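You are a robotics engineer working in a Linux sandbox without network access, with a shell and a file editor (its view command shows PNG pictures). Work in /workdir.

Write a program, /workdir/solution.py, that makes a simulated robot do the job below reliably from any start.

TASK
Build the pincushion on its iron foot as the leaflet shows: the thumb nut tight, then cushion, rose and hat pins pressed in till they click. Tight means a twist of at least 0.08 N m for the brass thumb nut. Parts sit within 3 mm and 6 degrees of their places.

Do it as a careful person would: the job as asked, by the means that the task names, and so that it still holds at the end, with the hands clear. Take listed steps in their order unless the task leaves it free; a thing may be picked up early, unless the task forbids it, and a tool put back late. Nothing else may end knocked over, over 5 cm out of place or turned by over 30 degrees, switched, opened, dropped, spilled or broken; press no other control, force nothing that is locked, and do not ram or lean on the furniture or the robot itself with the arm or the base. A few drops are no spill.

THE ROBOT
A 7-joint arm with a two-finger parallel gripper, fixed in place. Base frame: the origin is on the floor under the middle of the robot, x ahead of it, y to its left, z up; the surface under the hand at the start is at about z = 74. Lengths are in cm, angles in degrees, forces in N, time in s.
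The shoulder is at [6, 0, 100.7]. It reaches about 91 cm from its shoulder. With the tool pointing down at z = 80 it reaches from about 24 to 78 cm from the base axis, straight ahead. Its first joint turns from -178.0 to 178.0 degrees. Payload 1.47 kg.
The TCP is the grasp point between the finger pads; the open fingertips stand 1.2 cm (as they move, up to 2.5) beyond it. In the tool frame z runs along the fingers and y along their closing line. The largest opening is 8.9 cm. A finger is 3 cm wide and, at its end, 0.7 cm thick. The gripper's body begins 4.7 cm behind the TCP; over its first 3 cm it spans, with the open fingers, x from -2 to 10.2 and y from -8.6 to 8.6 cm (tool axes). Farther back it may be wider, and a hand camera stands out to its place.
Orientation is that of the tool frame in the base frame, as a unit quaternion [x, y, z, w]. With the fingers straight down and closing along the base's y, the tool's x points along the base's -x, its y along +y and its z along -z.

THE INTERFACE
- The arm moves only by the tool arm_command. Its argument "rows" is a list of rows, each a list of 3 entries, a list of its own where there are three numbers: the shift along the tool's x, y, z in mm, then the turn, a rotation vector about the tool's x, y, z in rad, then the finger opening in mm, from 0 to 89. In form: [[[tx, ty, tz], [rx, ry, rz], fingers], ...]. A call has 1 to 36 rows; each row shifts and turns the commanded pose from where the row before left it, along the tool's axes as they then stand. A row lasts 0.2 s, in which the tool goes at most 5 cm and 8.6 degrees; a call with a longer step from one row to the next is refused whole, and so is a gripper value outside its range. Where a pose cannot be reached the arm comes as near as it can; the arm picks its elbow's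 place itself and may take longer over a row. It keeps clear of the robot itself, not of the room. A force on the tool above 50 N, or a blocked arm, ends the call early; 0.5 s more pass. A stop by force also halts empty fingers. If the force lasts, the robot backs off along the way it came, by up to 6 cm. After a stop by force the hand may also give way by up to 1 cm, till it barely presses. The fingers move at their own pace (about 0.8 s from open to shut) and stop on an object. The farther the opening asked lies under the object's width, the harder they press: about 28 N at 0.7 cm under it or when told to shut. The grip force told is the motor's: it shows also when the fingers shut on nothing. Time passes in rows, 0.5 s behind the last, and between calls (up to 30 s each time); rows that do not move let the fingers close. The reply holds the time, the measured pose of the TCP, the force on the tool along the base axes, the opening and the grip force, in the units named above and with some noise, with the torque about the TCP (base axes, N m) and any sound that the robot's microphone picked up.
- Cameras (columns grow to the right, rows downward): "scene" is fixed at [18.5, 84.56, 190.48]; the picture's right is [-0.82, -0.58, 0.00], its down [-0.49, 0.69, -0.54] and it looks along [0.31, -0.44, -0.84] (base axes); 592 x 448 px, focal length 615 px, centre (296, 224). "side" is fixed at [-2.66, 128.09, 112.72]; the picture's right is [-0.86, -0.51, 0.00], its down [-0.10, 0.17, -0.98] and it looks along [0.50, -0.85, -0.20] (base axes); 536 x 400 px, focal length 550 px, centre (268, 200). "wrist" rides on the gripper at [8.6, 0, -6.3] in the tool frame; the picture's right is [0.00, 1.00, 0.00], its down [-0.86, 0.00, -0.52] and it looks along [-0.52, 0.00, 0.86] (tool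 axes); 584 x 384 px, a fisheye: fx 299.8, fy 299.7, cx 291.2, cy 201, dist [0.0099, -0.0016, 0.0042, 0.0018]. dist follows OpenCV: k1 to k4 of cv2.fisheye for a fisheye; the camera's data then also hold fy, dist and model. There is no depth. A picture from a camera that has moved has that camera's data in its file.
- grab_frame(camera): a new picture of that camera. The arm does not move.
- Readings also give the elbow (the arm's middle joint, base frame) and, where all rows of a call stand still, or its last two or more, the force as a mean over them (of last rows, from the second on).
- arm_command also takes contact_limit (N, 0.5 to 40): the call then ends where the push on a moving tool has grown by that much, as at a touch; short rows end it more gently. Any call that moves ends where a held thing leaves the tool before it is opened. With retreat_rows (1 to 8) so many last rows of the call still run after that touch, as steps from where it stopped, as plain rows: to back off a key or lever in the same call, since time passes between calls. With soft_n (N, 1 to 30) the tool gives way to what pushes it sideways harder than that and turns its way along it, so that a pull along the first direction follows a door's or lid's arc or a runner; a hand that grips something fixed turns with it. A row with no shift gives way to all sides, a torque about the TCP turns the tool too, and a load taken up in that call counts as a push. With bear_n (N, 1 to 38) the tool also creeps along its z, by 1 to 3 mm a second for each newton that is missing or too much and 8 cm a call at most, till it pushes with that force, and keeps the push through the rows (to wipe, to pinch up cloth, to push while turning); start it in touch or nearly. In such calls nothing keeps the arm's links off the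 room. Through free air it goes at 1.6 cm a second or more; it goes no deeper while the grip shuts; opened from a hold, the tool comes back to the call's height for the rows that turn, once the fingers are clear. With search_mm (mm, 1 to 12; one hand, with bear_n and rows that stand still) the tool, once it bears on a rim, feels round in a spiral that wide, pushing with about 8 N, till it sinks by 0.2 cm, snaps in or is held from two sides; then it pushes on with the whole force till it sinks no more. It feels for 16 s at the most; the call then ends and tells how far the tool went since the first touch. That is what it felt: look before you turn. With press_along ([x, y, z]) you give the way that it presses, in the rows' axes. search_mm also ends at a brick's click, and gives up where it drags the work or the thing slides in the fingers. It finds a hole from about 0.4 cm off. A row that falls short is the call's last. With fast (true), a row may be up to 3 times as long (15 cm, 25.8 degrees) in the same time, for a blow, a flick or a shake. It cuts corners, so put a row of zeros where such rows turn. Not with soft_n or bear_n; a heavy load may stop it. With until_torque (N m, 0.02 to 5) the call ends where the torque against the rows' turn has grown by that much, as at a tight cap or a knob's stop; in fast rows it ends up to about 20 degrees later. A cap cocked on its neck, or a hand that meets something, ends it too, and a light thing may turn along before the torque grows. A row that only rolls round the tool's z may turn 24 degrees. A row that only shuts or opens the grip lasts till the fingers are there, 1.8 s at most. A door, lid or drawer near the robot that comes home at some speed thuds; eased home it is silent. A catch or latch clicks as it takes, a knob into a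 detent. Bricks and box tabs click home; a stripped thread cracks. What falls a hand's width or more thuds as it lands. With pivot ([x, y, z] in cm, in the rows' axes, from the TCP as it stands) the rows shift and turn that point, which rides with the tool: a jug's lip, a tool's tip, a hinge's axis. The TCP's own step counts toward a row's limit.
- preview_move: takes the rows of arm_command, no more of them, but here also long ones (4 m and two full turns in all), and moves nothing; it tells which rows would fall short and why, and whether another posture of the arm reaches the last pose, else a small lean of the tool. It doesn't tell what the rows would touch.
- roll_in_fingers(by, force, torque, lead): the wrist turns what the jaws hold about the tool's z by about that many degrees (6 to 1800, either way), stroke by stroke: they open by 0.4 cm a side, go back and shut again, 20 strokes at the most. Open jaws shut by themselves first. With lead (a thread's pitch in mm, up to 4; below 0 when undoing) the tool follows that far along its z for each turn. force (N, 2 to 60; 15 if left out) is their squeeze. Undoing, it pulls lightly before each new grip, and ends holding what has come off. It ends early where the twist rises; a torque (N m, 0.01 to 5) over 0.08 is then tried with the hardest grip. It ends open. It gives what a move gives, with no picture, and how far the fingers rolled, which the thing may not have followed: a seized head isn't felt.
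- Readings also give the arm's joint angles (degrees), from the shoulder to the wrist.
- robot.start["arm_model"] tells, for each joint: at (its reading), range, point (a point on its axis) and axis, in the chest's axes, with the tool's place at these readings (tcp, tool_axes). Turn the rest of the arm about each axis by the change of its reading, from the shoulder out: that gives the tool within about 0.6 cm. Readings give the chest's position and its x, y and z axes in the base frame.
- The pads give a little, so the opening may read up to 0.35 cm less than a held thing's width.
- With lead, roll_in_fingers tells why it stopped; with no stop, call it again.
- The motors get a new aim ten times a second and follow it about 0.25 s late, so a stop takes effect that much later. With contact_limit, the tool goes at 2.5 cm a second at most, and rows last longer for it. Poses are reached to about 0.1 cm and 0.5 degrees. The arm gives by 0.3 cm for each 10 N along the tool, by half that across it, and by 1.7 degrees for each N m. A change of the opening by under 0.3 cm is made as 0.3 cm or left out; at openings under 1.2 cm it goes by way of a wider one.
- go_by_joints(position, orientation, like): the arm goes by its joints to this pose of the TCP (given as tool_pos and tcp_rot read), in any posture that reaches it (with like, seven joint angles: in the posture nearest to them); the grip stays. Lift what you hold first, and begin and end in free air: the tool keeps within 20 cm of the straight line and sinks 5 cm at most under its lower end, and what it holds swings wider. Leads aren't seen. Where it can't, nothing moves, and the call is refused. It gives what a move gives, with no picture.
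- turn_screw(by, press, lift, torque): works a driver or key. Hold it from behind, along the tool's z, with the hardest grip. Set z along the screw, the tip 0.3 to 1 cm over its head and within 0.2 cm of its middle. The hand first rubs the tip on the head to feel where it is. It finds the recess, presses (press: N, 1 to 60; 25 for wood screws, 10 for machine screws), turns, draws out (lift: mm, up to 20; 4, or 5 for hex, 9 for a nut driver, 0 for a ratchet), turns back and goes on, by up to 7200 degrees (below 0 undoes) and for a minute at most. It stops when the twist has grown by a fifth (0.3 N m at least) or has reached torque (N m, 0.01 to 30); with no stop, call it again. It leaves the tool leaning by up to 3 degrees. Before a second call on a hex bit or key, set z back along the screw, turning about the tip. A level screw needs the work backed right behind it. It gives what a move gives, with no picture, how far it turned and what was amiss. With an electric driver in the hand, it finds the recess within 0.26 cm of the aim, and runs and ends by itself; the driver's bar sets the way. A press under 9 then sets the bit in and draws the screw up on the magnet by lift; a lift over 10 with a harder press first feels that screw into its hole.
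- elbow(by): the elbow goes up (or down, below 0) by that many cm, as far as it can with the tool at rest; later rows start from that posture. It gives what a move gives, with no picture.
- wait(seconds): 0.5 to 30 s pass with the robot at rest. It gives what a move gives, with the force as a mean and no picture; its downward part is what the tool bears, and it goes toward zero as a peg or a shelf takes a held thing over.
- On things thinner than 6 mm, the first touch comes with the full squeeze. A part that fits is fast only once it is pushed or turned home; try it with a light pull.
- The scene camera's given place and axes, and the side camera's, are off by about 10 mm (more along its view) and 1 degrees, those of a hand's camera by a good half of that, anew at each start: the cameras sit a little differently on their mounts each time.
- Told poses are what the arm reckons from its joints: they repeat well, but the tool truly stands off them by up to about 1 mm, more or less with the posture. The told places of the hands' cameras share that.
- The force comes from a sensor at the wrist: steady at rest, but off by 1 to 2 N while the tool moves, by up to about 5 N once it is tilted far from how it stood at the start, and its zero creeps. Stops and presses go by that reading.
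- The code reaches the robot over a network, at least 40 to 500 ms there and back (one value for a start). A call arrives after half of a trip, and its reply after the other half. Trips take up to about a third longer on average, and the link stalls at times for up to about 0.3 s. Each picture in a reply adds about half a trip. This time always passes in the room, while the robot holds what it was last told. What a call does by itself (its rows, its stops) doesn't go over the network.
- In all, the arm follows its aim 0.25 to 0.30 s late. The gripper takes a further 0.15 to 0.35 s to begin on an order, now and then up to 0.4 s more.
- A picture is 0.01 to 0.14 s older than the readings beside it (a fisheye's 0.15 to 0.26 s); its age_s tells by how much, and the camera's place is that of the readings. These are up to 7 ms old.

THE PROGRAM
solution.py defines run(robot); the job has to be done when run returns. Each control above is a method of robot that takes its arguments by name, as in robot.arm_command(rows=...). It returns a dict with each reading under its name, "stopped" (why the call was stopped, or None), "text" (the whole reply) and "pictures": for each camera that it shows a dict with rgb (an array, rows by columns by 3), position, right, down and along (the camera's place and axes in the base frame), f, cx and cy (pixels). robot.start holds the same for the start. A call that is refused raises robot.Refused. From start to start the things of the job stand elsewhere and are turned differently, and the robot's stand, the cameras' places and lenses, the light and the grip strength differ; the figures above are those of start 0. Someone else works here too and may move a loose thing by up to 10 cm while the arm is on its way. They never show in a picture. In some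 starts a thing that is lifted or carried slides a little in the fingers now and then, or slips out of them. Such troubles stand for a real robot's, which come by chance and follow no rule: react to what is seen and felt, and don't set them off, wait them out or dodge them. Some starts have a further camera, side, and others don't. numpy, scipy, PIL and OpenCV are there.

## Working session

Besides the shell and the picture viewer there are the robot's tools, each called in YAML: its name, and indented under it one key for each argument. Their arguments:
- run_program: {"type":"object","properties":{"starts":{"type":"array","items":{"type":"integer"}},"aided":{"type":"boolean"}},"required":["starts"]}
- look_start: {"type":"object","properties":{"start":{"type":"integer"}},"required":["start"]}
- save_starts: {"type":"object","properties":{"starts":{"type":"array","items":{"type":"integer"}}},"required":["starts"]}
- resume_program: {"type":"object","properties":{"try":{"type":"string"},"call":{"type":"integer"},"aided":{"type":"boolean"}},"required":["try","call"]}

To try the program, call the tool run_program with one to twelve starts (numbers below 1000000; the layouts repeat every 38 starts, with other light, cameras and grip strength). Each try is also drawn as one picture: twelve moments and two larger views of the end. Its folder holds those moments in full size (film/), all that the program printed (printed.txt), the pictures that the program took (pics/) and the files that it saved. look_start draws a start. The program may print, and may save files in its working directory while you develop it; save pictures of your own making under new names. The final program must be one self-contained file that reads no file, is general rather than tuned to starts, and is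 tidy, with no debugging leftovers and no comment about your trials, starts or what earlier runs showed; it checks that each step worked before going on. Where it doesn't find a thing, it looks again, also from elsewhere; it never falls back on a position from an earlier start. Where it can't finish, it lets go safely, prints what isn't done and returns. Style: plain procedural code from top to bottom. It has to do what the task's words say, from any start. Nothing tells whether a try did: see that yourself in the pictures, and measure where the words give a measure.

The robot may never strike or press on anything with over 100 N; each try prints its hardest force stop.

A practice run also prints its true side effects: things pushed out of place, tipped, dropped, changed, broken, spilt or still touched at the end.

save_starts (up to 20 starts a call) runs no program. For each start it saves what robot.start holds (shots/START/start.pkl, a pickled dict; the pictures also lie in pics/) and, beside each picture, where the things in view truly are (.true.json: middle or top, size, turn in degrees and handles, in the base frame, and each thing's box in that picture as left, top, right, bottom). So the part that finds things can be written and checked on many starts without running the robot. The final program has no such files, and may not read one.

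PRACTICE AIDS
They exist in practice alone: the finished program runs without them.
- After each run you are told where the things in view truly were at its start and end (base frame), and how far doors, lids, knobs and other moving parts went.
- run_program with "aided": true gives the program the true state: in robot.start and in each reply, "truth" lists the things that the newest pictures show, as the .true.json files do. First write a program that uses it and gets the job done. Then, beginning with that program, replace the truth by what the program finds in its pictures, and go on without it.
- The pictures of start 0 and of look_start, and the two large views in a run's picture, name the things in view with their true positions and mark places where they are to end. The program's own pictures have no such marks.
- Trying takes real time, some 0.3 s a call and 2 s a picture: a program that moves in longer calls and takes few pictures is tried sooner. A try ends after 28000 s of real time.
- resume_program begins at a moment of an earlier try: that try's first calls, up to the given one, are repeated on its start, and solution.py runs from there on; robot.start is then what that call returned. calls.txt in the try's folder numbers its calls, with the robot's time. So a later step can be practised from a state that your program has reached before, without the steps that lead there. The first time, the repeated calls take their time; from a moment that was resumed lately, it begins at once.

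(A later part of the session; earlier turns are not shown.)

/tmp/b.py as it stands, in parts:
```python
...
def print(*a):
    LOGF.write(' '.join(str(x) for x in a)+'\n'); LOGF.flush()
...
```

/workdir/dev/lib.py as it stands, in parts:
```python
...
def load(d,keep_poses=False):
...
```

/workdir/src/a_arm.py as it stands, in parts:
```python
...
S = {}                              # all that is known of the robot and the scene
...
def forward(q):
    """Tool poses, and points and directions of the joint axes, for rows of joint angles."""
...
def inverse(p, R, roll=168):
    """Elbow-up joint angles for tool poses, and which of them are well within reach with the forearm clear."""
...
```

View /tmp/a.png

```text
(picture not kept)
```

```bash
cd /workdir && awk '/do_step.* rose/{f=1} f' runs/018_start34/dbg.txt | grep -v -E 'travel True|> ' | sed 's/cpu[0-9.]* //; s/^ *//' | cut -c1-220 | head -75
```

```text
< find t1060 True ([42.54 14.29 74.94], [ 0.37 -0.14 -0.92]) err [ 0.04 -0.01 -0.06] true [42.5, 14.3, 75.0] tilt 158 yaw -40.0
< plan_grasp t1060 (([-0.91 -0.    1.92], [-0.94  0.    0.34]), [43.26 14.01 76.92], R(z[-0.68  0.26 -0.68],x[-0.64  0.24  0.73]), 4.60, 90) 
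fit [105] shift [0.14 0.01 0.  ] turn 0.0 support 0.21 / 0.12 before: err [ 0.04 -0.01 -0.06] 
< close_on t1083 True p [43.31 13.95 76.96] F [-0.8, 2.8, 0.1] T [-0.32, -0.1, 0.26] w 2.88 clicks 0
< pick_up t1086 True 
fit [106] shift [-0.04  0.03 -0.03] turn 0.0 support 0.22 / 0.12 before: err [ 0.05 -0.35  0.31] 
fit [106] shift [ 0.03 -0.01 -0.27] turn 0.0 support 0.27 / 0.12 before: err [ 0.01 -0.32  0.28] 
< see_grip t1092 0.31 grip ([-0.8 -0.   2.2], [-0.94 -0.    0.34]) w 2.88 tilt 90.1 err [ 0.06 -0.34  0.  ] true [63.6, 3.1, 79.2] tilt 90 yaw 144.0
< line_up t1092 ([64.24  4.24 78.34], R(z[-0.17 -0.3  -0.94],x[ 0.47  0.81 -0.34])) 
! arm_command {'contact_limit': 1.5} [64.24, 4.29, 78.45] F [0.2, 0.3, 0.5] T [-0.07, 0.06, 0.0] stopped in row 10: the force on the tool changed by as much as was ask  
< let_go t1102 None p [64.84  5.31 84.61] F [0.6, 0.1, -0.1] T [-0.03, 0.08, -0.01] w 3.76 clicks 0
< put_down t1102 None 
< find t1122 True ([62.47  0.68 76.06], [-0.03  0.44 -0.9 ]) err [ 0.07 -0.12 -0.04] true [62.4, 0.8, 76.1] tilt 153 yaw -149.0
< plan_grasp t1122 (([-0.1   0.    1.81], [0.5  0.   0.87]), [62.45  0.9  77.86], R(z[ 0.   -0.07 -1.  ],x[-0.07  1.   -0.07]), 4.60, -90) 
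fit [111] shift [0.04 0.03 0.  ] turn 0.0 support 0.24 / 0.12 before: err [ 0.07 -0.12 -0.04] 
< close_on t1144 True p [62.48  0.89 77.88] F [0.3, -0.1, 0.0] T [-0.02, 0.04, 0.0] w 2.96 clicks 0
< pick_up t1146 True 
fit [112] shift [-0.08  0.07 -0.  ] turn 0.0 support 0.19 / 0.12 before: err [ 0.09 -0.04 -0.21] 
fit [112] shift [ 0.  0. -0.] turn 0.0 support 0.19 / 0.12 before: err [ 0.    0.03 -0.22] 
< see_grip t1150 0.11 grip ([-0.06 -0.    1.89], [ 0.5  -0.    0.87]) w 2.96 tilt 89.7 err [ 0.06  0.05 -0.22] true [63.6, 2.9, 80.0] tilt 90 yaw -168.0
< line_up t1150 ([63.91  1.38 77.77], R(z[-0.22  0.84 -0.5 ],x[-0.13  0.48  0.87])) 
! arm_command {'contact_limit': 1.5} [63.89, 1.33, 77.59] F [-1.4, 1.9, 0.4] T [-0.16, -0.1, -0.13] stopped in row 13: the force on the tool changed by as much as was ask  
< let_go t1160 None p [64.7  -1.92 82.78] F [-1.8, 1.9, -0.3] T [-0.13, -0.1, -0.16] w 3.8 clicks 0
< put_down t1160 None 
< find t1180 True ([62.77  4.57 76.06], [ 0.37 -0.25 -0.89]) err [ 0.07 -0.13 -0.04] true [62.7, 4.7, 76.1] tilt 156 yaw -134.0
< plan_grasp t1180 (([-0.68 -0.    2.02], [-0.87  0.    0.5 ]), [63.22  4.27 78.12], R(z[-0.45  0.31 -0.83],x[-0.69  0.47  0.55]), 4.60, 90) 
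fit [117] shift [ 0.06 -0.02  0.  ] turn 0.0 support 0.38 / 0.12 before: err [ 0.07 -0.13 -0.04] 
< close_on t1204 True p [63.24  4.31 78.03] F [-0.8, 1.9, 0.1] T [-0.28, -0.11, 0.09] w 2.96 clicks 0
< pick_up t1206 True 
fit [118] shift [-0.13 -0.03  0.05] turn 0.0 support 0.30 / 0.12 before: err [ 0.   -0.37 -0.04] 
fit [118] shift [ 0.    0.01 -0.01] turn 0.0 support 0.30 / 0.12 before: err [-0.13 -0.4   0.02] 
< see_grip t1212 0.14 grip ([-0.77 -0.    2.02], [-0.87  0.    0.5 ]) w 2.92 tilt 90.1 err [-0.04 -0.44  0.01] true [63.6, 3.1, 79.8] tilt 96 yaw 149.0
< line_up t1212 ([64.33  4.39 78.13], R(z[-0.25 -0.43 -0.87],x[ 0.43  0.75 -0.5 ])) 
! arm_command {'contact_limit': 3} [64.29, 4.37, 78.92] F [0.7, 0.3, -0.7] T [-0.08, 0.09, -0.01] stopped in row 6: the held thing left the tool; the commanded pose is   
! arm_command {'contact_limit': 1.5} [64.37, 4.45, 78.04] F [1.0, 0.8, 0.5] T [-0.09, 0.1, -0.02] stopped in row 15: the force on the tool changed by as much as was ask  
< let_go t1222 None p [65.21  6.03 84.05] F [0.7, 0.4, -0.6] T [-0.09, 0.07, -0.02] w 3.04 clicks 0
< put_down t1222 None 
< survey t1272 [9] 
< take_stock t1272 None rose[64.46  0.17 76.13] hat pin 1[54.02 -6.36 78.39] hat pin 2[54.02 -1.55 78.39]
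< find t1293 True ([64.47  0.29 76.07], [-0.33  0.31 -0.89]) err [ 0.07 -0.01 -0.03] true [64.4, 0.3, 76.1] tilt 151 yaw -135.0
< plan_grasp t1293 (([-0.9  -0.    1.77], [-1.  0. -0.]), [63.61  1.08 77.67], R(z[ 0.66 -0.6  -0.45],x[ 0.33 -0.31  0.89]), 4.60, 70) 
fit [132] shift [-0.16 -0.02  0.  ] turn 0.0 support 0.25 / 0.12 before: err [ 0.07 -0.01 -0.03] 
< close_on t1318 True p [63.56  1.06 77.62] F [1.5, -2.7, -1.1] T [0.13, -0.01, 0.2] w 2.88 clicks 0
< pick_up t1321 True 
fit [133] shift [-0.01  0.07  0.1 ] turn 0.1 support 0.19 / 0.12 before: err [-0.15 -0.08 -0.07] 
fit [133] shift [-0.01  0.01 -0.  ] turn 0.0 support 0.19 / 0.12 before: err [-0.16 -0.01  0.03] 
< see_grip t1328 0.13 grip ([-1.01 -0.    1.7 ], [-1. -0. -0.]) w 2.83 tilt 70.0 err [-0.18 -0.01  0.03] true [63.6, 2.8, 79.8] tilt 69 yaw -150.0
< line_up t1328 ([64.25  1.62 78.07], R(z[-0.17  0.3  -0.94],x[ 0.47 -0.81 -0.34])) 
! arm_command {'contact_limit': 1.5} [64.24, 1.59, 77.92] F [-0.6, 0.8, 0.3] T [-0.13, -0.07, 0.0] stopped in row 14: the force on the tool changed by as much as was ask  
< let_go t1338 None p [64.79  0.54 84.12] F [-0.5, 0.7, 0.0] T [-0.14, -0.06, -0.01] w 3.72 clicks 0
< put_down t1338 None 
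< find t1370 True ([64.4   2.07 76.07], [-0.04  0.68  0.73]) err [ 0.   -0.13 -0.03] true [64.4, 2.2, 76.1] tilt 34 yaw -151.0
< plan_grasp t1370 (([-0.75 -0.    2.16], [ 0.5   0.   -0.87]), [64.33  3.28 78.01], R(z[ 0.01 -0.22 -0.98],x[-0.06  0.97 -0.22]), 4.60, None) 
travel False t1374 dt0.0 [64.28  4.17 81.91] q [ 10  32  -2  98 -15  52 -76] dq [-152  -56  149   27   13  -37  -68] e [-1.7  -0.76  0.48] 
< pick_up t1374 False 
travel False t1384 dt0.0 [63.12  0.58 81.55] q [ -1  27   1 108   6  41 -50] dq [-155  -96  118  -53 -129 -113   42] e [1.8  1.57 0.33] 
travel False t1384 dt0.0 [64.15  2.49 81.87] q [-2 33  1 97 10 53 68] dq [-154 -102  118  -42 -132 -125  -77] e [ 0.77 -0.34  0.01] 
travel False t1384 dt0.0 [64.64  2.5  81.87] q [  0  28   1 106   9  39 129] dq [-156  -98  118  -52 -131 -111 -137] e [ 0.28 -0.35  0.01] 
< find t1384 True ([65.48  1.96 75.09], [0. 0. 1.]) err [ 1.08 -0.24 -1.01] true [64.4, 2.2, 76.1] tilt 34 yaw -151.0
< plan_grasp t1384 None 
travel False t1387 dt0.0 [66.48  5.33 82.53] q [ 14  44  -3  77 -21  71 -54] dq [-170 -113  122  -23 -102 -143   46] e [-1.57 -3.18 -0.65] 
travel False t1387 dt0.0 [62.71  1.79 82.83] q [  2  19   0 125  -1  14   2] dq [-158  -89  119  -71 -121  -86  -11] e [ 2.2   0.36 -0.95] 
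travel False t1387 dt0.0 [65.39 -1.56 82.53] q [-12  36   3  92  25  59  66] dq [-144 -105  116  -37 -148 -131  -74] e [-0.48  3.71 -0.65] 
travel False t1387 dt0.0 [64.04  1.69 83.18] q [  1  25   0 110   3  36 163] dq [-157  -94  119  -55 -126 -108 -171] e [ 0.87  0.46 -1.3 ] 
travel False t1389 dt0.0 [48.62 19.49 96.35] q [  26   -2    0  121   -3   58 -145] dq [-182  -67  119  -66 -120 -130  137] e [ 16.29 -17.34 -14.47] 
travel False t1389 dt0.0 [57.43 27.87 96.35] q [ 30  24   0  86  -4  72 -66] dq [-186  -93  119  -31 -119 -144   57] e [  7.48 -25.72 -14.47] 
travel False t1389 dt0.0 [54.44  8.81 96.35] q [  9   3   0 115   4  60 120] dq [-165  -72  119  -60 -126 -132 -129] e [ 10.47  -6.66 -14.47] 
travel False t1389 dt0.0 [61.68 38.59 98.21] q [34 33  0 71  1 64 -8] dq [-190 -103  119  -17 -124 -136   -1] e [  3.23 -36.44 -16.33] 
travel False t1389 dt0.0 [65.01 28.38 96.35] q [24 41  0 58  4 82 72] dq [-180 -111  119   -4 -126 -153  -81] e [ -0.1  -26.23 -14.47] 
travel False t1389 dt0.0 [52.87 27.68 96.35] q [ 30  12   0 104   2  61 152] dq [-186  -81  119  -49 -125 -133 -161] e [ 12.04 -25.53 -14.47] 
travel False t1389 dt0.0 [54.44  9.07 96.35] q [  13    4    0  113   -4   62 -100] dq [-169  -73  119  -59 -118 -134   92] e [ 10.47  -6.92 -14.47] 
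travel False t1389 dt0.0 [68.36  1.49 96.35] q [ 2 36  0 67 -1 81 -8] dq [-158 -105  119  -12 -122 -153    0] e [ -3.45   0.66 -14.47] 
travel False t1389 dt0.0 [57.43 -9.99 96.35] q [-13  11   0 104   4  66  81] dq [-143  -80  119  -50 -127 -137  -89] e [  7.48  12.14 -14.47] 
< survey t1389 () 
< take_stock t1389 None 
```

```bash
cd /workdir && awk '/do_step.* rose/{f=1} f' runs/018_start34/dbg.txt | grep -E 'travel' | sed 's/^ *//' | cut -c1-150 | head -24; python3 - <<'E'
exec(open('/workdir/dev/lib.py').read())
for d in sorted(glob.glob('runs/018_*')):
    L=pickle.load(open(d+'/log.pkl','rb')); S.clear(); S.update(L['S']); S['poses']={}
    q=np.array([v['at'][2] for v in L['views']]); p=np.array([v['at'][0] for v in L['views']]); R=np.array([v['at'][1] for v in L['views']])
    q0=inverse(p,R)[0]; a=forward(q)[2]; b=forward(q0)[2]
    drop=b[:,3,2]-a[:,3,2]; side=np.linalg.norm(a[:,3]-b[:,3],axis=1)
    print(d[9:],'elbow drop pct50/90/max',np.percentile(drop,[50,90,100]),'dist',np.percentile(side,[50,90,100]),'q6min',q[:,5].min().round(),'canon q6min',q0[:,5].min().round(),'|q1|max',np.abs(q[:,0]).max().round(),'|q5|max',np.abs(q[:,4]).max().round())
print(np.array(S['arm']['range']).T)
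E
```

```text
travel True t1046 dt4.6 [43.08 14.26 80.76] q [  22    0    0  150  -14   24 -130] dq [-37   0  37   0  -1   0   1] e [ 0.05  0.06 -0.03] 
travel True t1051 dt5.3 [42.74 17.77 82.4 ] q [ 37  11  -2 128 -23  57 -39] dq [-41   3  42  -1 -10   4   7] e [ 0.03 -0.06  0.09] 
travel True t1056 dt4.8 [42.17 14.01 80.76] q [ 21   6   0 137   1  46   5] dq [-32   1  32   0  -5   0   4] e [-0.04 -0.02 -0.05] 
travel True t1060 dt3.9 [42.83 12.8  83.05] q [ 15  -2   1 144  15  38  79] dq [-26  -1  26   0   1   0  -1] e [-0.05  0.06  0.09] 
travel True t1075 dt11.3 [45.99 12.98 79.65] q [   5   38    2   98   19   88 -160] dq [-26   6  32   1 -17  -3  13] e [ 0.01 -0.05 -0.11] 
travel True t1108 dt5.2 [65.21  2.03 82.13] q [   0   36    0   90    4   59 -148] dq [-25   5  32  -1 -23   2  14] e [ 0.03  0.01 -0.07] 
travel True t1150 dt3.9 [63.88  1.47 80.77] q [ -20   59    5   66   43   93 -135] dq [-17   6  30   1 -23  -8  11] e [ 0.07 -0.   -0.  ] 
travel True t1166 dt4.0 [64.89  1.53 82.08] q [  -1   35    1   92    5   57 -135] dq [-20   3  25   0 -19   1  11] e [ 0.01  0.03 -0.04] 
travel True t1180 dt4.2 [63.83  3.22 82.4 ] q [  1  26   1 110   6  36 151] dq [ 23   3 -25  -1  18   3 -12] e [-0.02  0.02 -0.07] 
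travel True t1196 dt12.1 [65.03  3.02 81.46] q [  -5   65    2   43   15  102 -150] dq [-11   2  28   1 -23  -1   9] e [-0.07 -0.    0.05] 
travel True t1251 dt6.3 [61.12 39.15 98.21] q [ 34  33   0  71   4  65 -19] dq [-17   2  26   0 -17   1   8] e [-0.09  0.01  0.03] 
travel True t1256 dt5.5 [48.6  37.36 96.35] q [  43   17    0   97   -3   64 -129] dq [-42   7  50   0 -20   3  13] e [ 0.02 -0.07 -0.01] 
travel True t1262 dt5.5 [59.13  9.91 96.35] q [ 12  14   0  99  -4  67 -73] dq [-26   2  30  -1  -9   1   6] e [0.03 0.02 0.06] 
travel True t1284 dt5.8 [63.99  0.02 81.93] q [ 0 37  0 88  0 64 -2] dq [-21   3  28  -1 -19   2  11] e [-0.    0.04  0.05] 
travel True t1289 dt4.7 [64.61 -0.29 81.93] q [  4  32  -2  99 -11  50 -83] dq [-33   7  41  -2 -29   9  17] e [-0.04  0.01 -0.03] 
travel True t1293 dt4.2 [63.47  0.54 81.86] q [   5   22   -5  125  -20   11 -148] dq [-51  11  53  -5 -48  18  32] e [-0.05  0.05  0.03] 
travel True t1310 dt13.1 [60.99  3.5  79.48] q [  26   29   -7  125 -101   51  151] dq [-142  -71  137    0   13  -23    3] e [-0.06  0.   -0.05] 
travel True t1328 dt7.6 [64.21  1.69 81.07] q [-6 40  2 85 16 67 48] dq [-150  -89  136   -3   30   12  -16] e [ 0.08 -0.06 -0.  ] 
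travel True t1347 dt7.2 [64.62  4.5  82.15] q [  6  35  -1  92  -5  57 138] dq [-138  -87  123   -2   46   10  -27] e [ 0.07 -0.02 -0.07] 
travel True t1354 dt7.1 [62.99  2.86 82.47] q [ 2 35  0 91  2 63 11] dq [-151  -76  141   -2   26    5  -16] e [0.01 0.03 0.04] 
travel True t1361 dt7.1 [63.53  2.42 82.47] q [  6  31  -1  99 -10  53 -69] dq [-148  -69  142    0   27    1  -17] e [-0.04  0.02  0.01] 
travel True t1370 dt9.0 [62.58  3.47 82.4 ] q [  10   20   -6  123  -33   18 -121] dq [-151  -44  153    2   30   -3  -22] e [ 0.   -0.06  0.  ] 
travel False t1374 dt0.0 [64.28  4.17 81.91] q [ 10  32  -2  98 -15  52 -76] dq [-152  -56  149   27   13  -37  -68] e [-1.7  -0.76  0.48] 
travel True t1384 dt7.4 [64.89  2.08 81.87] q [   3   28   -1  108   -4   36 -160] dq [-159  -97  120  -53 -118 -108  151] e [0.03 0.07 0.01] 
start0 elbow drop pct50/90/max [0.09 0.67 1.39] dist [1.36 4.56 8.55] q6min 22.0 canon q6min 17.0 |q1|max 62.0 |q5|max 55.0
start16 elbow drop pct50/90/max [0.08 0.76 3.49] dist [ 1.89  5.16 10.06] q6min 17.0 canon q6min 15.0 |q1|max 63.0 |q5|max 94.0
start18 elbow drop pct50/90/max [0.03 0.37 1.22] dist [1.01 3.92 7.35] q6min 31.0 canon q6min 30.0 |q1|max 42.0 |q5|max 40.0
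start2 elbow drop pct50/90/max [0.23 1.83 6.72] dist [ 2.72  9.11 16.27] q6min 34.0 canon q6min 33.0 |q1|max 66.0 |q5|max 58.0
start21 elbow drop pct50/90/max [0.06 0.38 1.74] dist [1.38 3.91 8.84] q6min 26.0 canon q6min 25.0 |q1|max 40.0 |q5|max 53.0
start27 elbow drop pct50/90/max [0.04 0.38 0.94] dist [1.08 3.77 5.64] q6min 57.0 canon q6min 57.0 |q1|max 35.0 |q5|max 23.0
start34 elbow drop pct50/90/max [ 0.24  1.92 15.48] dist [ 3.03  8.63 19.23] q6min -72.0 canon q6min 11.0 |q1|max 156.0 |q5|max 122.0
start36 elbow drop pct50/90/max [0.08 0.58 2.4 ] dist [1.47 3.74 7.43] q6min 30.0 canon q6min 29.0 |q1|max 42.0 |q5|max 58.0
start4 elbow drop pct50/90/max [0.09 0.64 3.09] dist [ 1.54  4.9  10.38] q6min 19.0 canon q6min 17.0 |q1|max 43.0 |q5|max 44.0
start5 elbow drop pct50/90/max [0.05 0.41 1.6 ] dist [1.29 4.1  8.31] q6min 34.0 canon q6min 26.0 |q1|max 39.0 |q5|max 54.0
start7 elbow drop pct50/90/max [0.07 1.13 5.6 ] dist [ 1.67  6.75 14.3 ] q6min 15.0 canon q6min 11.0 |q1|max 54.0 |q5|max 57.0
start9 elbow drop pct50/90/max [0.03 0.51 2.84] dist [1.26 4.33 8.58] q6min 20.0 canon q6min 19.0 |q1|max 50.0 |q5|max 44.0
[[-175. -116. -175.   -3. -175.  -95. -175.]
 [ 175.  118.  175.  181.  175.  178.  175.]]
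```

```bash
cd /workdir && wc -l src/*.py dev/*.py && cat src/a_arm.py src/a_parts.py
```

```text
   129 src/a_arm.py
    82 src/a_parts.py
   169 src/b_cam.py
   118 src/c_room.py
   242 src/d_fit.py
   123 src/d_locate.py
    79 src/e_survey.py
   162 src/f_grasp.py
   329 src/g_job.py
     1 dev/armm.py
    92 dev/base.py
    37 dev/brief.py
    70 dev/cal0.py
    19 dev/carve.py
    23 dev/collect.py
    35 dev/collect2.py
    29 dev/dbg.py
     6 dev/edit.py
    25 dev/evalfit.py
    27 dev/evalgrip.py
    18 dev/evalloc.py
    23 dev/evalm.py
    24 dev/evalplan.py
    25 dev/evalrose.py
    11 dev/kin.py
    53 dev/lib.py
    12 dev/mont.py
    14 dev/pick0.py
    31 dev/refine.py
    20 dev/rose1.py
    10 dev/showgrip.py
    61 dev/tail.py
    22 dev/tones.py
  2121 total
"""Build the pincushion on its iron foot. Lengths are in cm, angles in degrees."""
import cv2
import numpy as np
from scipy.spatial.transform import Rotation

EX, EY, EZ = np.eye(3)
DOWN = np.diag([-1.0, 1.0, -1.0])   # tool axes with the fingers straight down
TABLE = 74.0                        # height of the table top
BOARD = (12.5, 28.0, 1.1)           # half depth, half length and thickness of the project board
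ROD = 13.2                          # height of the rod's tip over the board
HOLDERS = ((-5.5, -19.5), (-5.5, -24.3), (-7.0, 21.0))   # the stubs on the board, from its middle
LEAFLET = (21.05, 26.5, 30.0)       # half width, height and lean of the leaflet
WIDE = 8.9                          # largest opening of the fingers

S = {}                              # all that is known of the robot and the scene


# ---------------------------------------------------------------- geometry

def unit(v):
    return v / (np.linalg.norm(v, axis=-1, keepdims=True) + 1e-12)


def turn(axis, degrees):
    """Rotation matrices about the axis, one for each angle."""
    return Rotation.from_rotvec(np.radians(degrees)[..., None] * axis).as_matrix()


def angle(a, b):
    return np.degrees(np.arccos(np.clip((unit(a) * unit(b)).sum(-1), -1, 1)))


def swing(a, b):
    """The smallest rotation that takes direction a to direction b."""
    return turn(unit(np.cross(a, b) + 1e-9 * across(a)), angle(a, b))


def across(a):
    return unit(np.cross(a, [0.0123, 0.9998, 0.0157]))


def grid(*values):
    return [g.ravel() for g in np.meshgrid(*values, indexing='ij')]


# ---------------------------------------------------------------- the arm

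def note(reply):
    S['p'] = np.array(reply['tool_pos'], float)
    S['R'] = Rotation.from_quat(reply['tcp_rot']).as_matrix()
    S['q'] = np.array(reply['joint angles'], float)
    S['width'] = reply['width']
    S['torque'] = np.array(reply['wrist_torque'], float)
    S['clicks'] += 'snap' in str(reply.get('heard', ''))
    return reply


def forward(q):
    """Tool poses, and points and directions of the joint axes, for rows of joint angles."""
    arm = S['arm']
    R, t = np.tile(np.eye(3), (len(q), 1, 1)), np.tile(S['chest'], (len(q), 1))
    points, axes = [], []
    for j in range(7):
        point, axis = np.array(arm['point'][j]), unit(np.array(arm['axis'][j]))
        points.append(R @ point + t)
        axes.append(R @ axis)
        R = R @ turn(axis, q[:, j] - arm['at'][j])
        t = points[-1] - R @ point
    return R @ arm['tcp'] + t, R @ np.transpose(arm['tool_axes']), np.stack(points, 1), np.stack(axes, 1)


def inverse(p, R, roll=168):
    """Elbow-up joint angles for tool poses, and which of them are well within reach with the forearm clear."""
    p, R = p.reshape(-1, 3), R.reshape(-1, 3, 3)
    low, high = np.transpose(S['arm']['range'])
    wrist = p - 24 * R[:, :, 2] - S['chest'] - S['arm']['point'][0]
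    q = np.tile([0.0, 15, 0, 85, 0, 70, 0], (len(p), 1))
    q[:, 0] = np.degrees(np.arctan2(wrist[:, 1], wrist[:, 0]))
    rest = np.swapaxes(forward(q)[1], 1, 2) @ R
    q[:, 6] = np.degrees(np.arctan2(rest[:, 1, 0] - rest[:, 0, 1], rest[:, 0, 0] + rest[:, 1, 1]))
    ease = np.array([1, 1, 0.3, 1, 1, 1, 1])[:, None]
    for _ in range(24):
        p1, R1, points, axes = forward(q)
        error = np.hstack([p - p1, 25 * Rotation.from_matrix(R @ np.swapaxes(R1, 1, 2)).as_rotvec()])
        J = np.concatenate([np.cross(axes, p1[:, None] - points), 25 * axes], 2)
        step = (J * ease) @ np.linalg.solve(np.swapaxes(J, 1, 2) @ (J * ease) + 2 * np.eye(6), error[..., None])
        step = np.degrees(step[..., 0])
        q += step / np.maximum(1, np.abs(step).max(1, keepdims=True) / 25)
        q[:, :6] = np.clip(q[:, :6], low[:6] + 5, high[:6] - 5)
    q[:, 6] = (q[:, 6] + 180) % 360 - 180
    forearm = points[:, 5, None] + np.array([0, 0.25, 0.5])[:, None] * (points[:, 3] - points[:, 5])[:, None]
    clear = (points[:, 5, 2] > TABLE + 10.5) & (to_things(forearm).min(1) > 8)
    return q, (np.linalg.norm(error, axis=1) < 0.05) & (np.abs(q[:, 6]) <= roll) & (q[:, 3] < 150) & clear


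def rows_through(poses, step):
    """Rows that lead from the present pose through the given ones."""
    rows, p, R = [], S['p'], S['R']
    for p1, R1 in poses:
        spin = Rotation.from_matrix(R.T @ R1).as_rotvec()
        n = int(np.ceil(max(np.linalg.norm(p1 - p) / step, np.degrees(np.linalg.norm(spin)) / 8.3) - 1e-6))
        for i in range(n):
            axes = R @ Rotation.from_rotvec(spin * i / n).as_matrix()
            rows.append([(10 * (p1 - p) @ axes / n).tolist(), (spin / n).tolist(), 10 * S['opening']])
        p, R = p1, R1
    return rows


def rest_rows(n):
    return [[[0, 0, 0], [0, 0, 0], 10 * S['opening']]] * n


def send(robot, rows, **options):
    """Run the rows; True if nothing stopped them."""
    for i in range(0, len(rows), 36):
        if note(robot.arm_command(rows=rows[i:i + 36], **options))['stopped']:
            return False
    return True


def move(robot, p, R=None, step=3.0, rest=0, **options):
    return send(robot, rows_through([(p, S['R'] if R is None else R)], step) + rest_rows(rest), **options)


def set_fingers(robot, opening):
    S['opening'] = float(np.clip(opening, 0, WIDE))
    send(robot, rest_rows(2))


# ---------------------------------------------------------------- the parts

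# Colours of the materials under even light, as lightness, blueness and greenness: their means, then their spreads.
TONES = {
    'lilac': (0, 0.08, -0.105, 0.12, 0.06, 0.02),
    'table': (0.04, 0.02, 0.075, 0.12, 0.06, 0.02),
    'border': (0.25, -0.13, -0.03, 0.2, 0.07, 0.03),
    'paper': (0.25, -0.17, -0.03, 0.28, 0.08, 0.03),
    'black': (-1.35, 0.1, 0.02, 0.35, 0.1, 0.04),
    'any': (-0.3, -0.2, -0.04, 0.6, 0.3, 0.1),
    'wood': (-0.15, -0.52, -0.08, 0.28, 0.12, 0.03),
    'lace': (-0.2, -0.2, -0.04, 0.28, 0.1, 0.025),
    'ribbon': (-0.5, -0.02, 0.08, 0.22, 0.12, 0.04),
    'pearl': (0.2, -0.17, -0.08, 0.22, 0.06, 0.02),
    'tin': (-0.1, -0.12, -0.04, 0.38, 0.08, 0.02),
    'brass': (-0.45, -0.88, 0.01, 0.35, 0.2, 0.05),
    'velvet': (-0.4, -0.3, -0.37, 0.22, 0.09, 0.07),
    'petal': (0.05, -0.27, -0.02, 0.25, 0.09, 0.02),
    'bud': (-0.4, -0.4, -0.01, 0.25, 0.11, 0.02),
    'stem': (-1.15, -0.05, 0.06, 0.35, 0.15, 0.05),
    'hole': (-1.2, -0.4, -0.05, 0.55, 0.3, 0.07),
}

# Each part as a turned profile: radius, height over its lower end, and the material up to the next point.
PROFILES = {
    'lace bobbin': [(0.41, 0, 'wood'), (2.28, 0.04, 'wood'), (2.3, 0.36, 'wood'), (2.1, 0.38, 'lace'), (2.1, 4.0, 'wood'),
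                    (2.3, 4.02, 'wood'), (2.28, 4.34, 'wood'), (0.41, 4.38, 'hole')],
    'pearl collar': [(0.41, 0.03, 'pearl'), (1.21, 0, 'pearl'), (1.51, 0.3, 'pearl'), (1.51, 0.9, 'pearl'),
                     (1.21, 1.2, 'pearl'), (0.41, 1.17, 'hole')],
    'green bobbin': [(0.41, 0, 'wood'), (1.79, 0.05, 'wood'), (1.8, 0.33, 'wood'), (1.6, 0.35, 'ribbon'), (1.6, 2.63, 'wood'),
                     (1.8, 2.65, 'wood'), (1.79, 2.93, 'wood'), (0.41, 2.98, 'hole')],
    'tart tin': [(0.47, 0, 'tin'), (2.8, 0.05, 'tin'), (2.96, 1.2, 'tin'), (2.57, 1.17, 'tin'), (2.54, 0.33, 'tin'),
                 (0.47, 0.28, 'tin')],
    'thumb nut': [(0.38, 0, 'brass'), (0.78, 0.02, 'brass'), (0.78, 0.92, 'brass'), (1.19, 0.94, 'brass'),
                  (1.19, 2.02, 'brass'), (0.38, 2.06, 'hole')],
    'cushion': [(0.16, 2.3, 'hole'), (1.35, 2.3, 'hole'), (1.35, 0, 'wood'), (2.48, 0.03, 'wood'), (2.5, 0.65, 'velvet'),
                (2.81, 1.2, 'velvet'), (2.93, 2.2, 'velvet'), (2.86, 3.1, 'velvet'), (2.64, 3.77, 'velvet'),
                (0.33, 3.79, 'any'), (0.16, 3.8, 'hole')],
    'rose': [(0, 0, 'stem'), (0.18, 0, 'stem'), (0.18, 0.8, 'stem'), (0.55, 0.87, 'petal stem'), (1.45, 0.98, 'petal bud'),
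             (1.45, 1.18, 'petal bud'), (1.35, 1.62, 'petal bud'), (0.5, 1.78, 'bud'), (0.25, 2.1, 'bud'), (0, 2.2, 'bud')],
    'hat pin': [(0, 0, 'tin'), (0.14, 0.1, 'tin'), (0.14, 1.15, 'brass'), (0.3, 1.22, 'brass'), (0.3, 1.38, 'brass'),
                (0.14, 1.52, 'tin'), (0.14, 3.4, 'brass'), (0.42, 3.74, 'pearl'), (0.65, 4.3, 'pearl'), (0.7, 4.85, 'pearl'),
                (0.6, 5.4, 'pearl'), (0.33, 5.84, 'pearl'), (0, 6.02, 'pearl')],
}

# The leaflet's order.
STEPS = ('lace bobbin', 'pearl collar', 'green bobbin', 'tart tin', 'thumb nut', 'cushion', 'rose', 'hat pin 1', 'hat pin 2')
REVERSIBLE = ('lace bobbin', 'pearl collar', 'green bobbin')

# Width of each part between the pads, heights from its middle at which they may bear, and how far round its rim they do.
GRIPS = {'lace bobbin': (4.45, [2.0], 0), 'pearl collar': (2.9, [0.15], 0), 'green bobbin': (3.52, [1.33], 0),
         'tart tin': (5.82, [0.5], 0), 'thumb nut': (2.45, [0.5, 0.1], 0.1), 'cushion': (5.78, [0.3], 0),
         'rose': (3.0, [0.2], 0.45), 'hat pin': (1.35, [1.85], 0)}

# Heights over the board: the rim that a part goes over or into, and its lower end when it is let go and when it is home.
SEATS = {'lace bobbin': (ROD, 3.0, 3.0), 'pearl collar': (ROD, 7.4, 7.4), 'green bobbin': (ROD, 8.6, 8.6),
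         'tart tin': (ROD, 11.6, 11.6), 'thumb nut': (ROD, 12.7, 11.97), 'cushion': (14.03, 11.98, 11.9),
         'rose': (15.7, 15.3, 14.8), 'hat pin': (15.7, 14.47, 14.47)}
EYELET = 2.05                       # distance of the pins' holes from the cushion's middle
PITCH = 0.125                       # pitch of the rod's thread
TWIST = 0.15                        # the thumb nut's tightening torque in N m


def kind_of(name):
    return name.rstrip(' 0123456789')


def width_of(name):
    return GRIPS[kind_of(name)][0]


def profile_of(name):
    """Radii and heights from the part's middle."""
    profile = np.array([point[:2] for point in PROFILES[kind_of(name)]], float)
    return profile - [0, profile[:, 1].max() / 2]


def size_of(name):
    """Radius and half height."""
    return profile_of(name).max(0)
```

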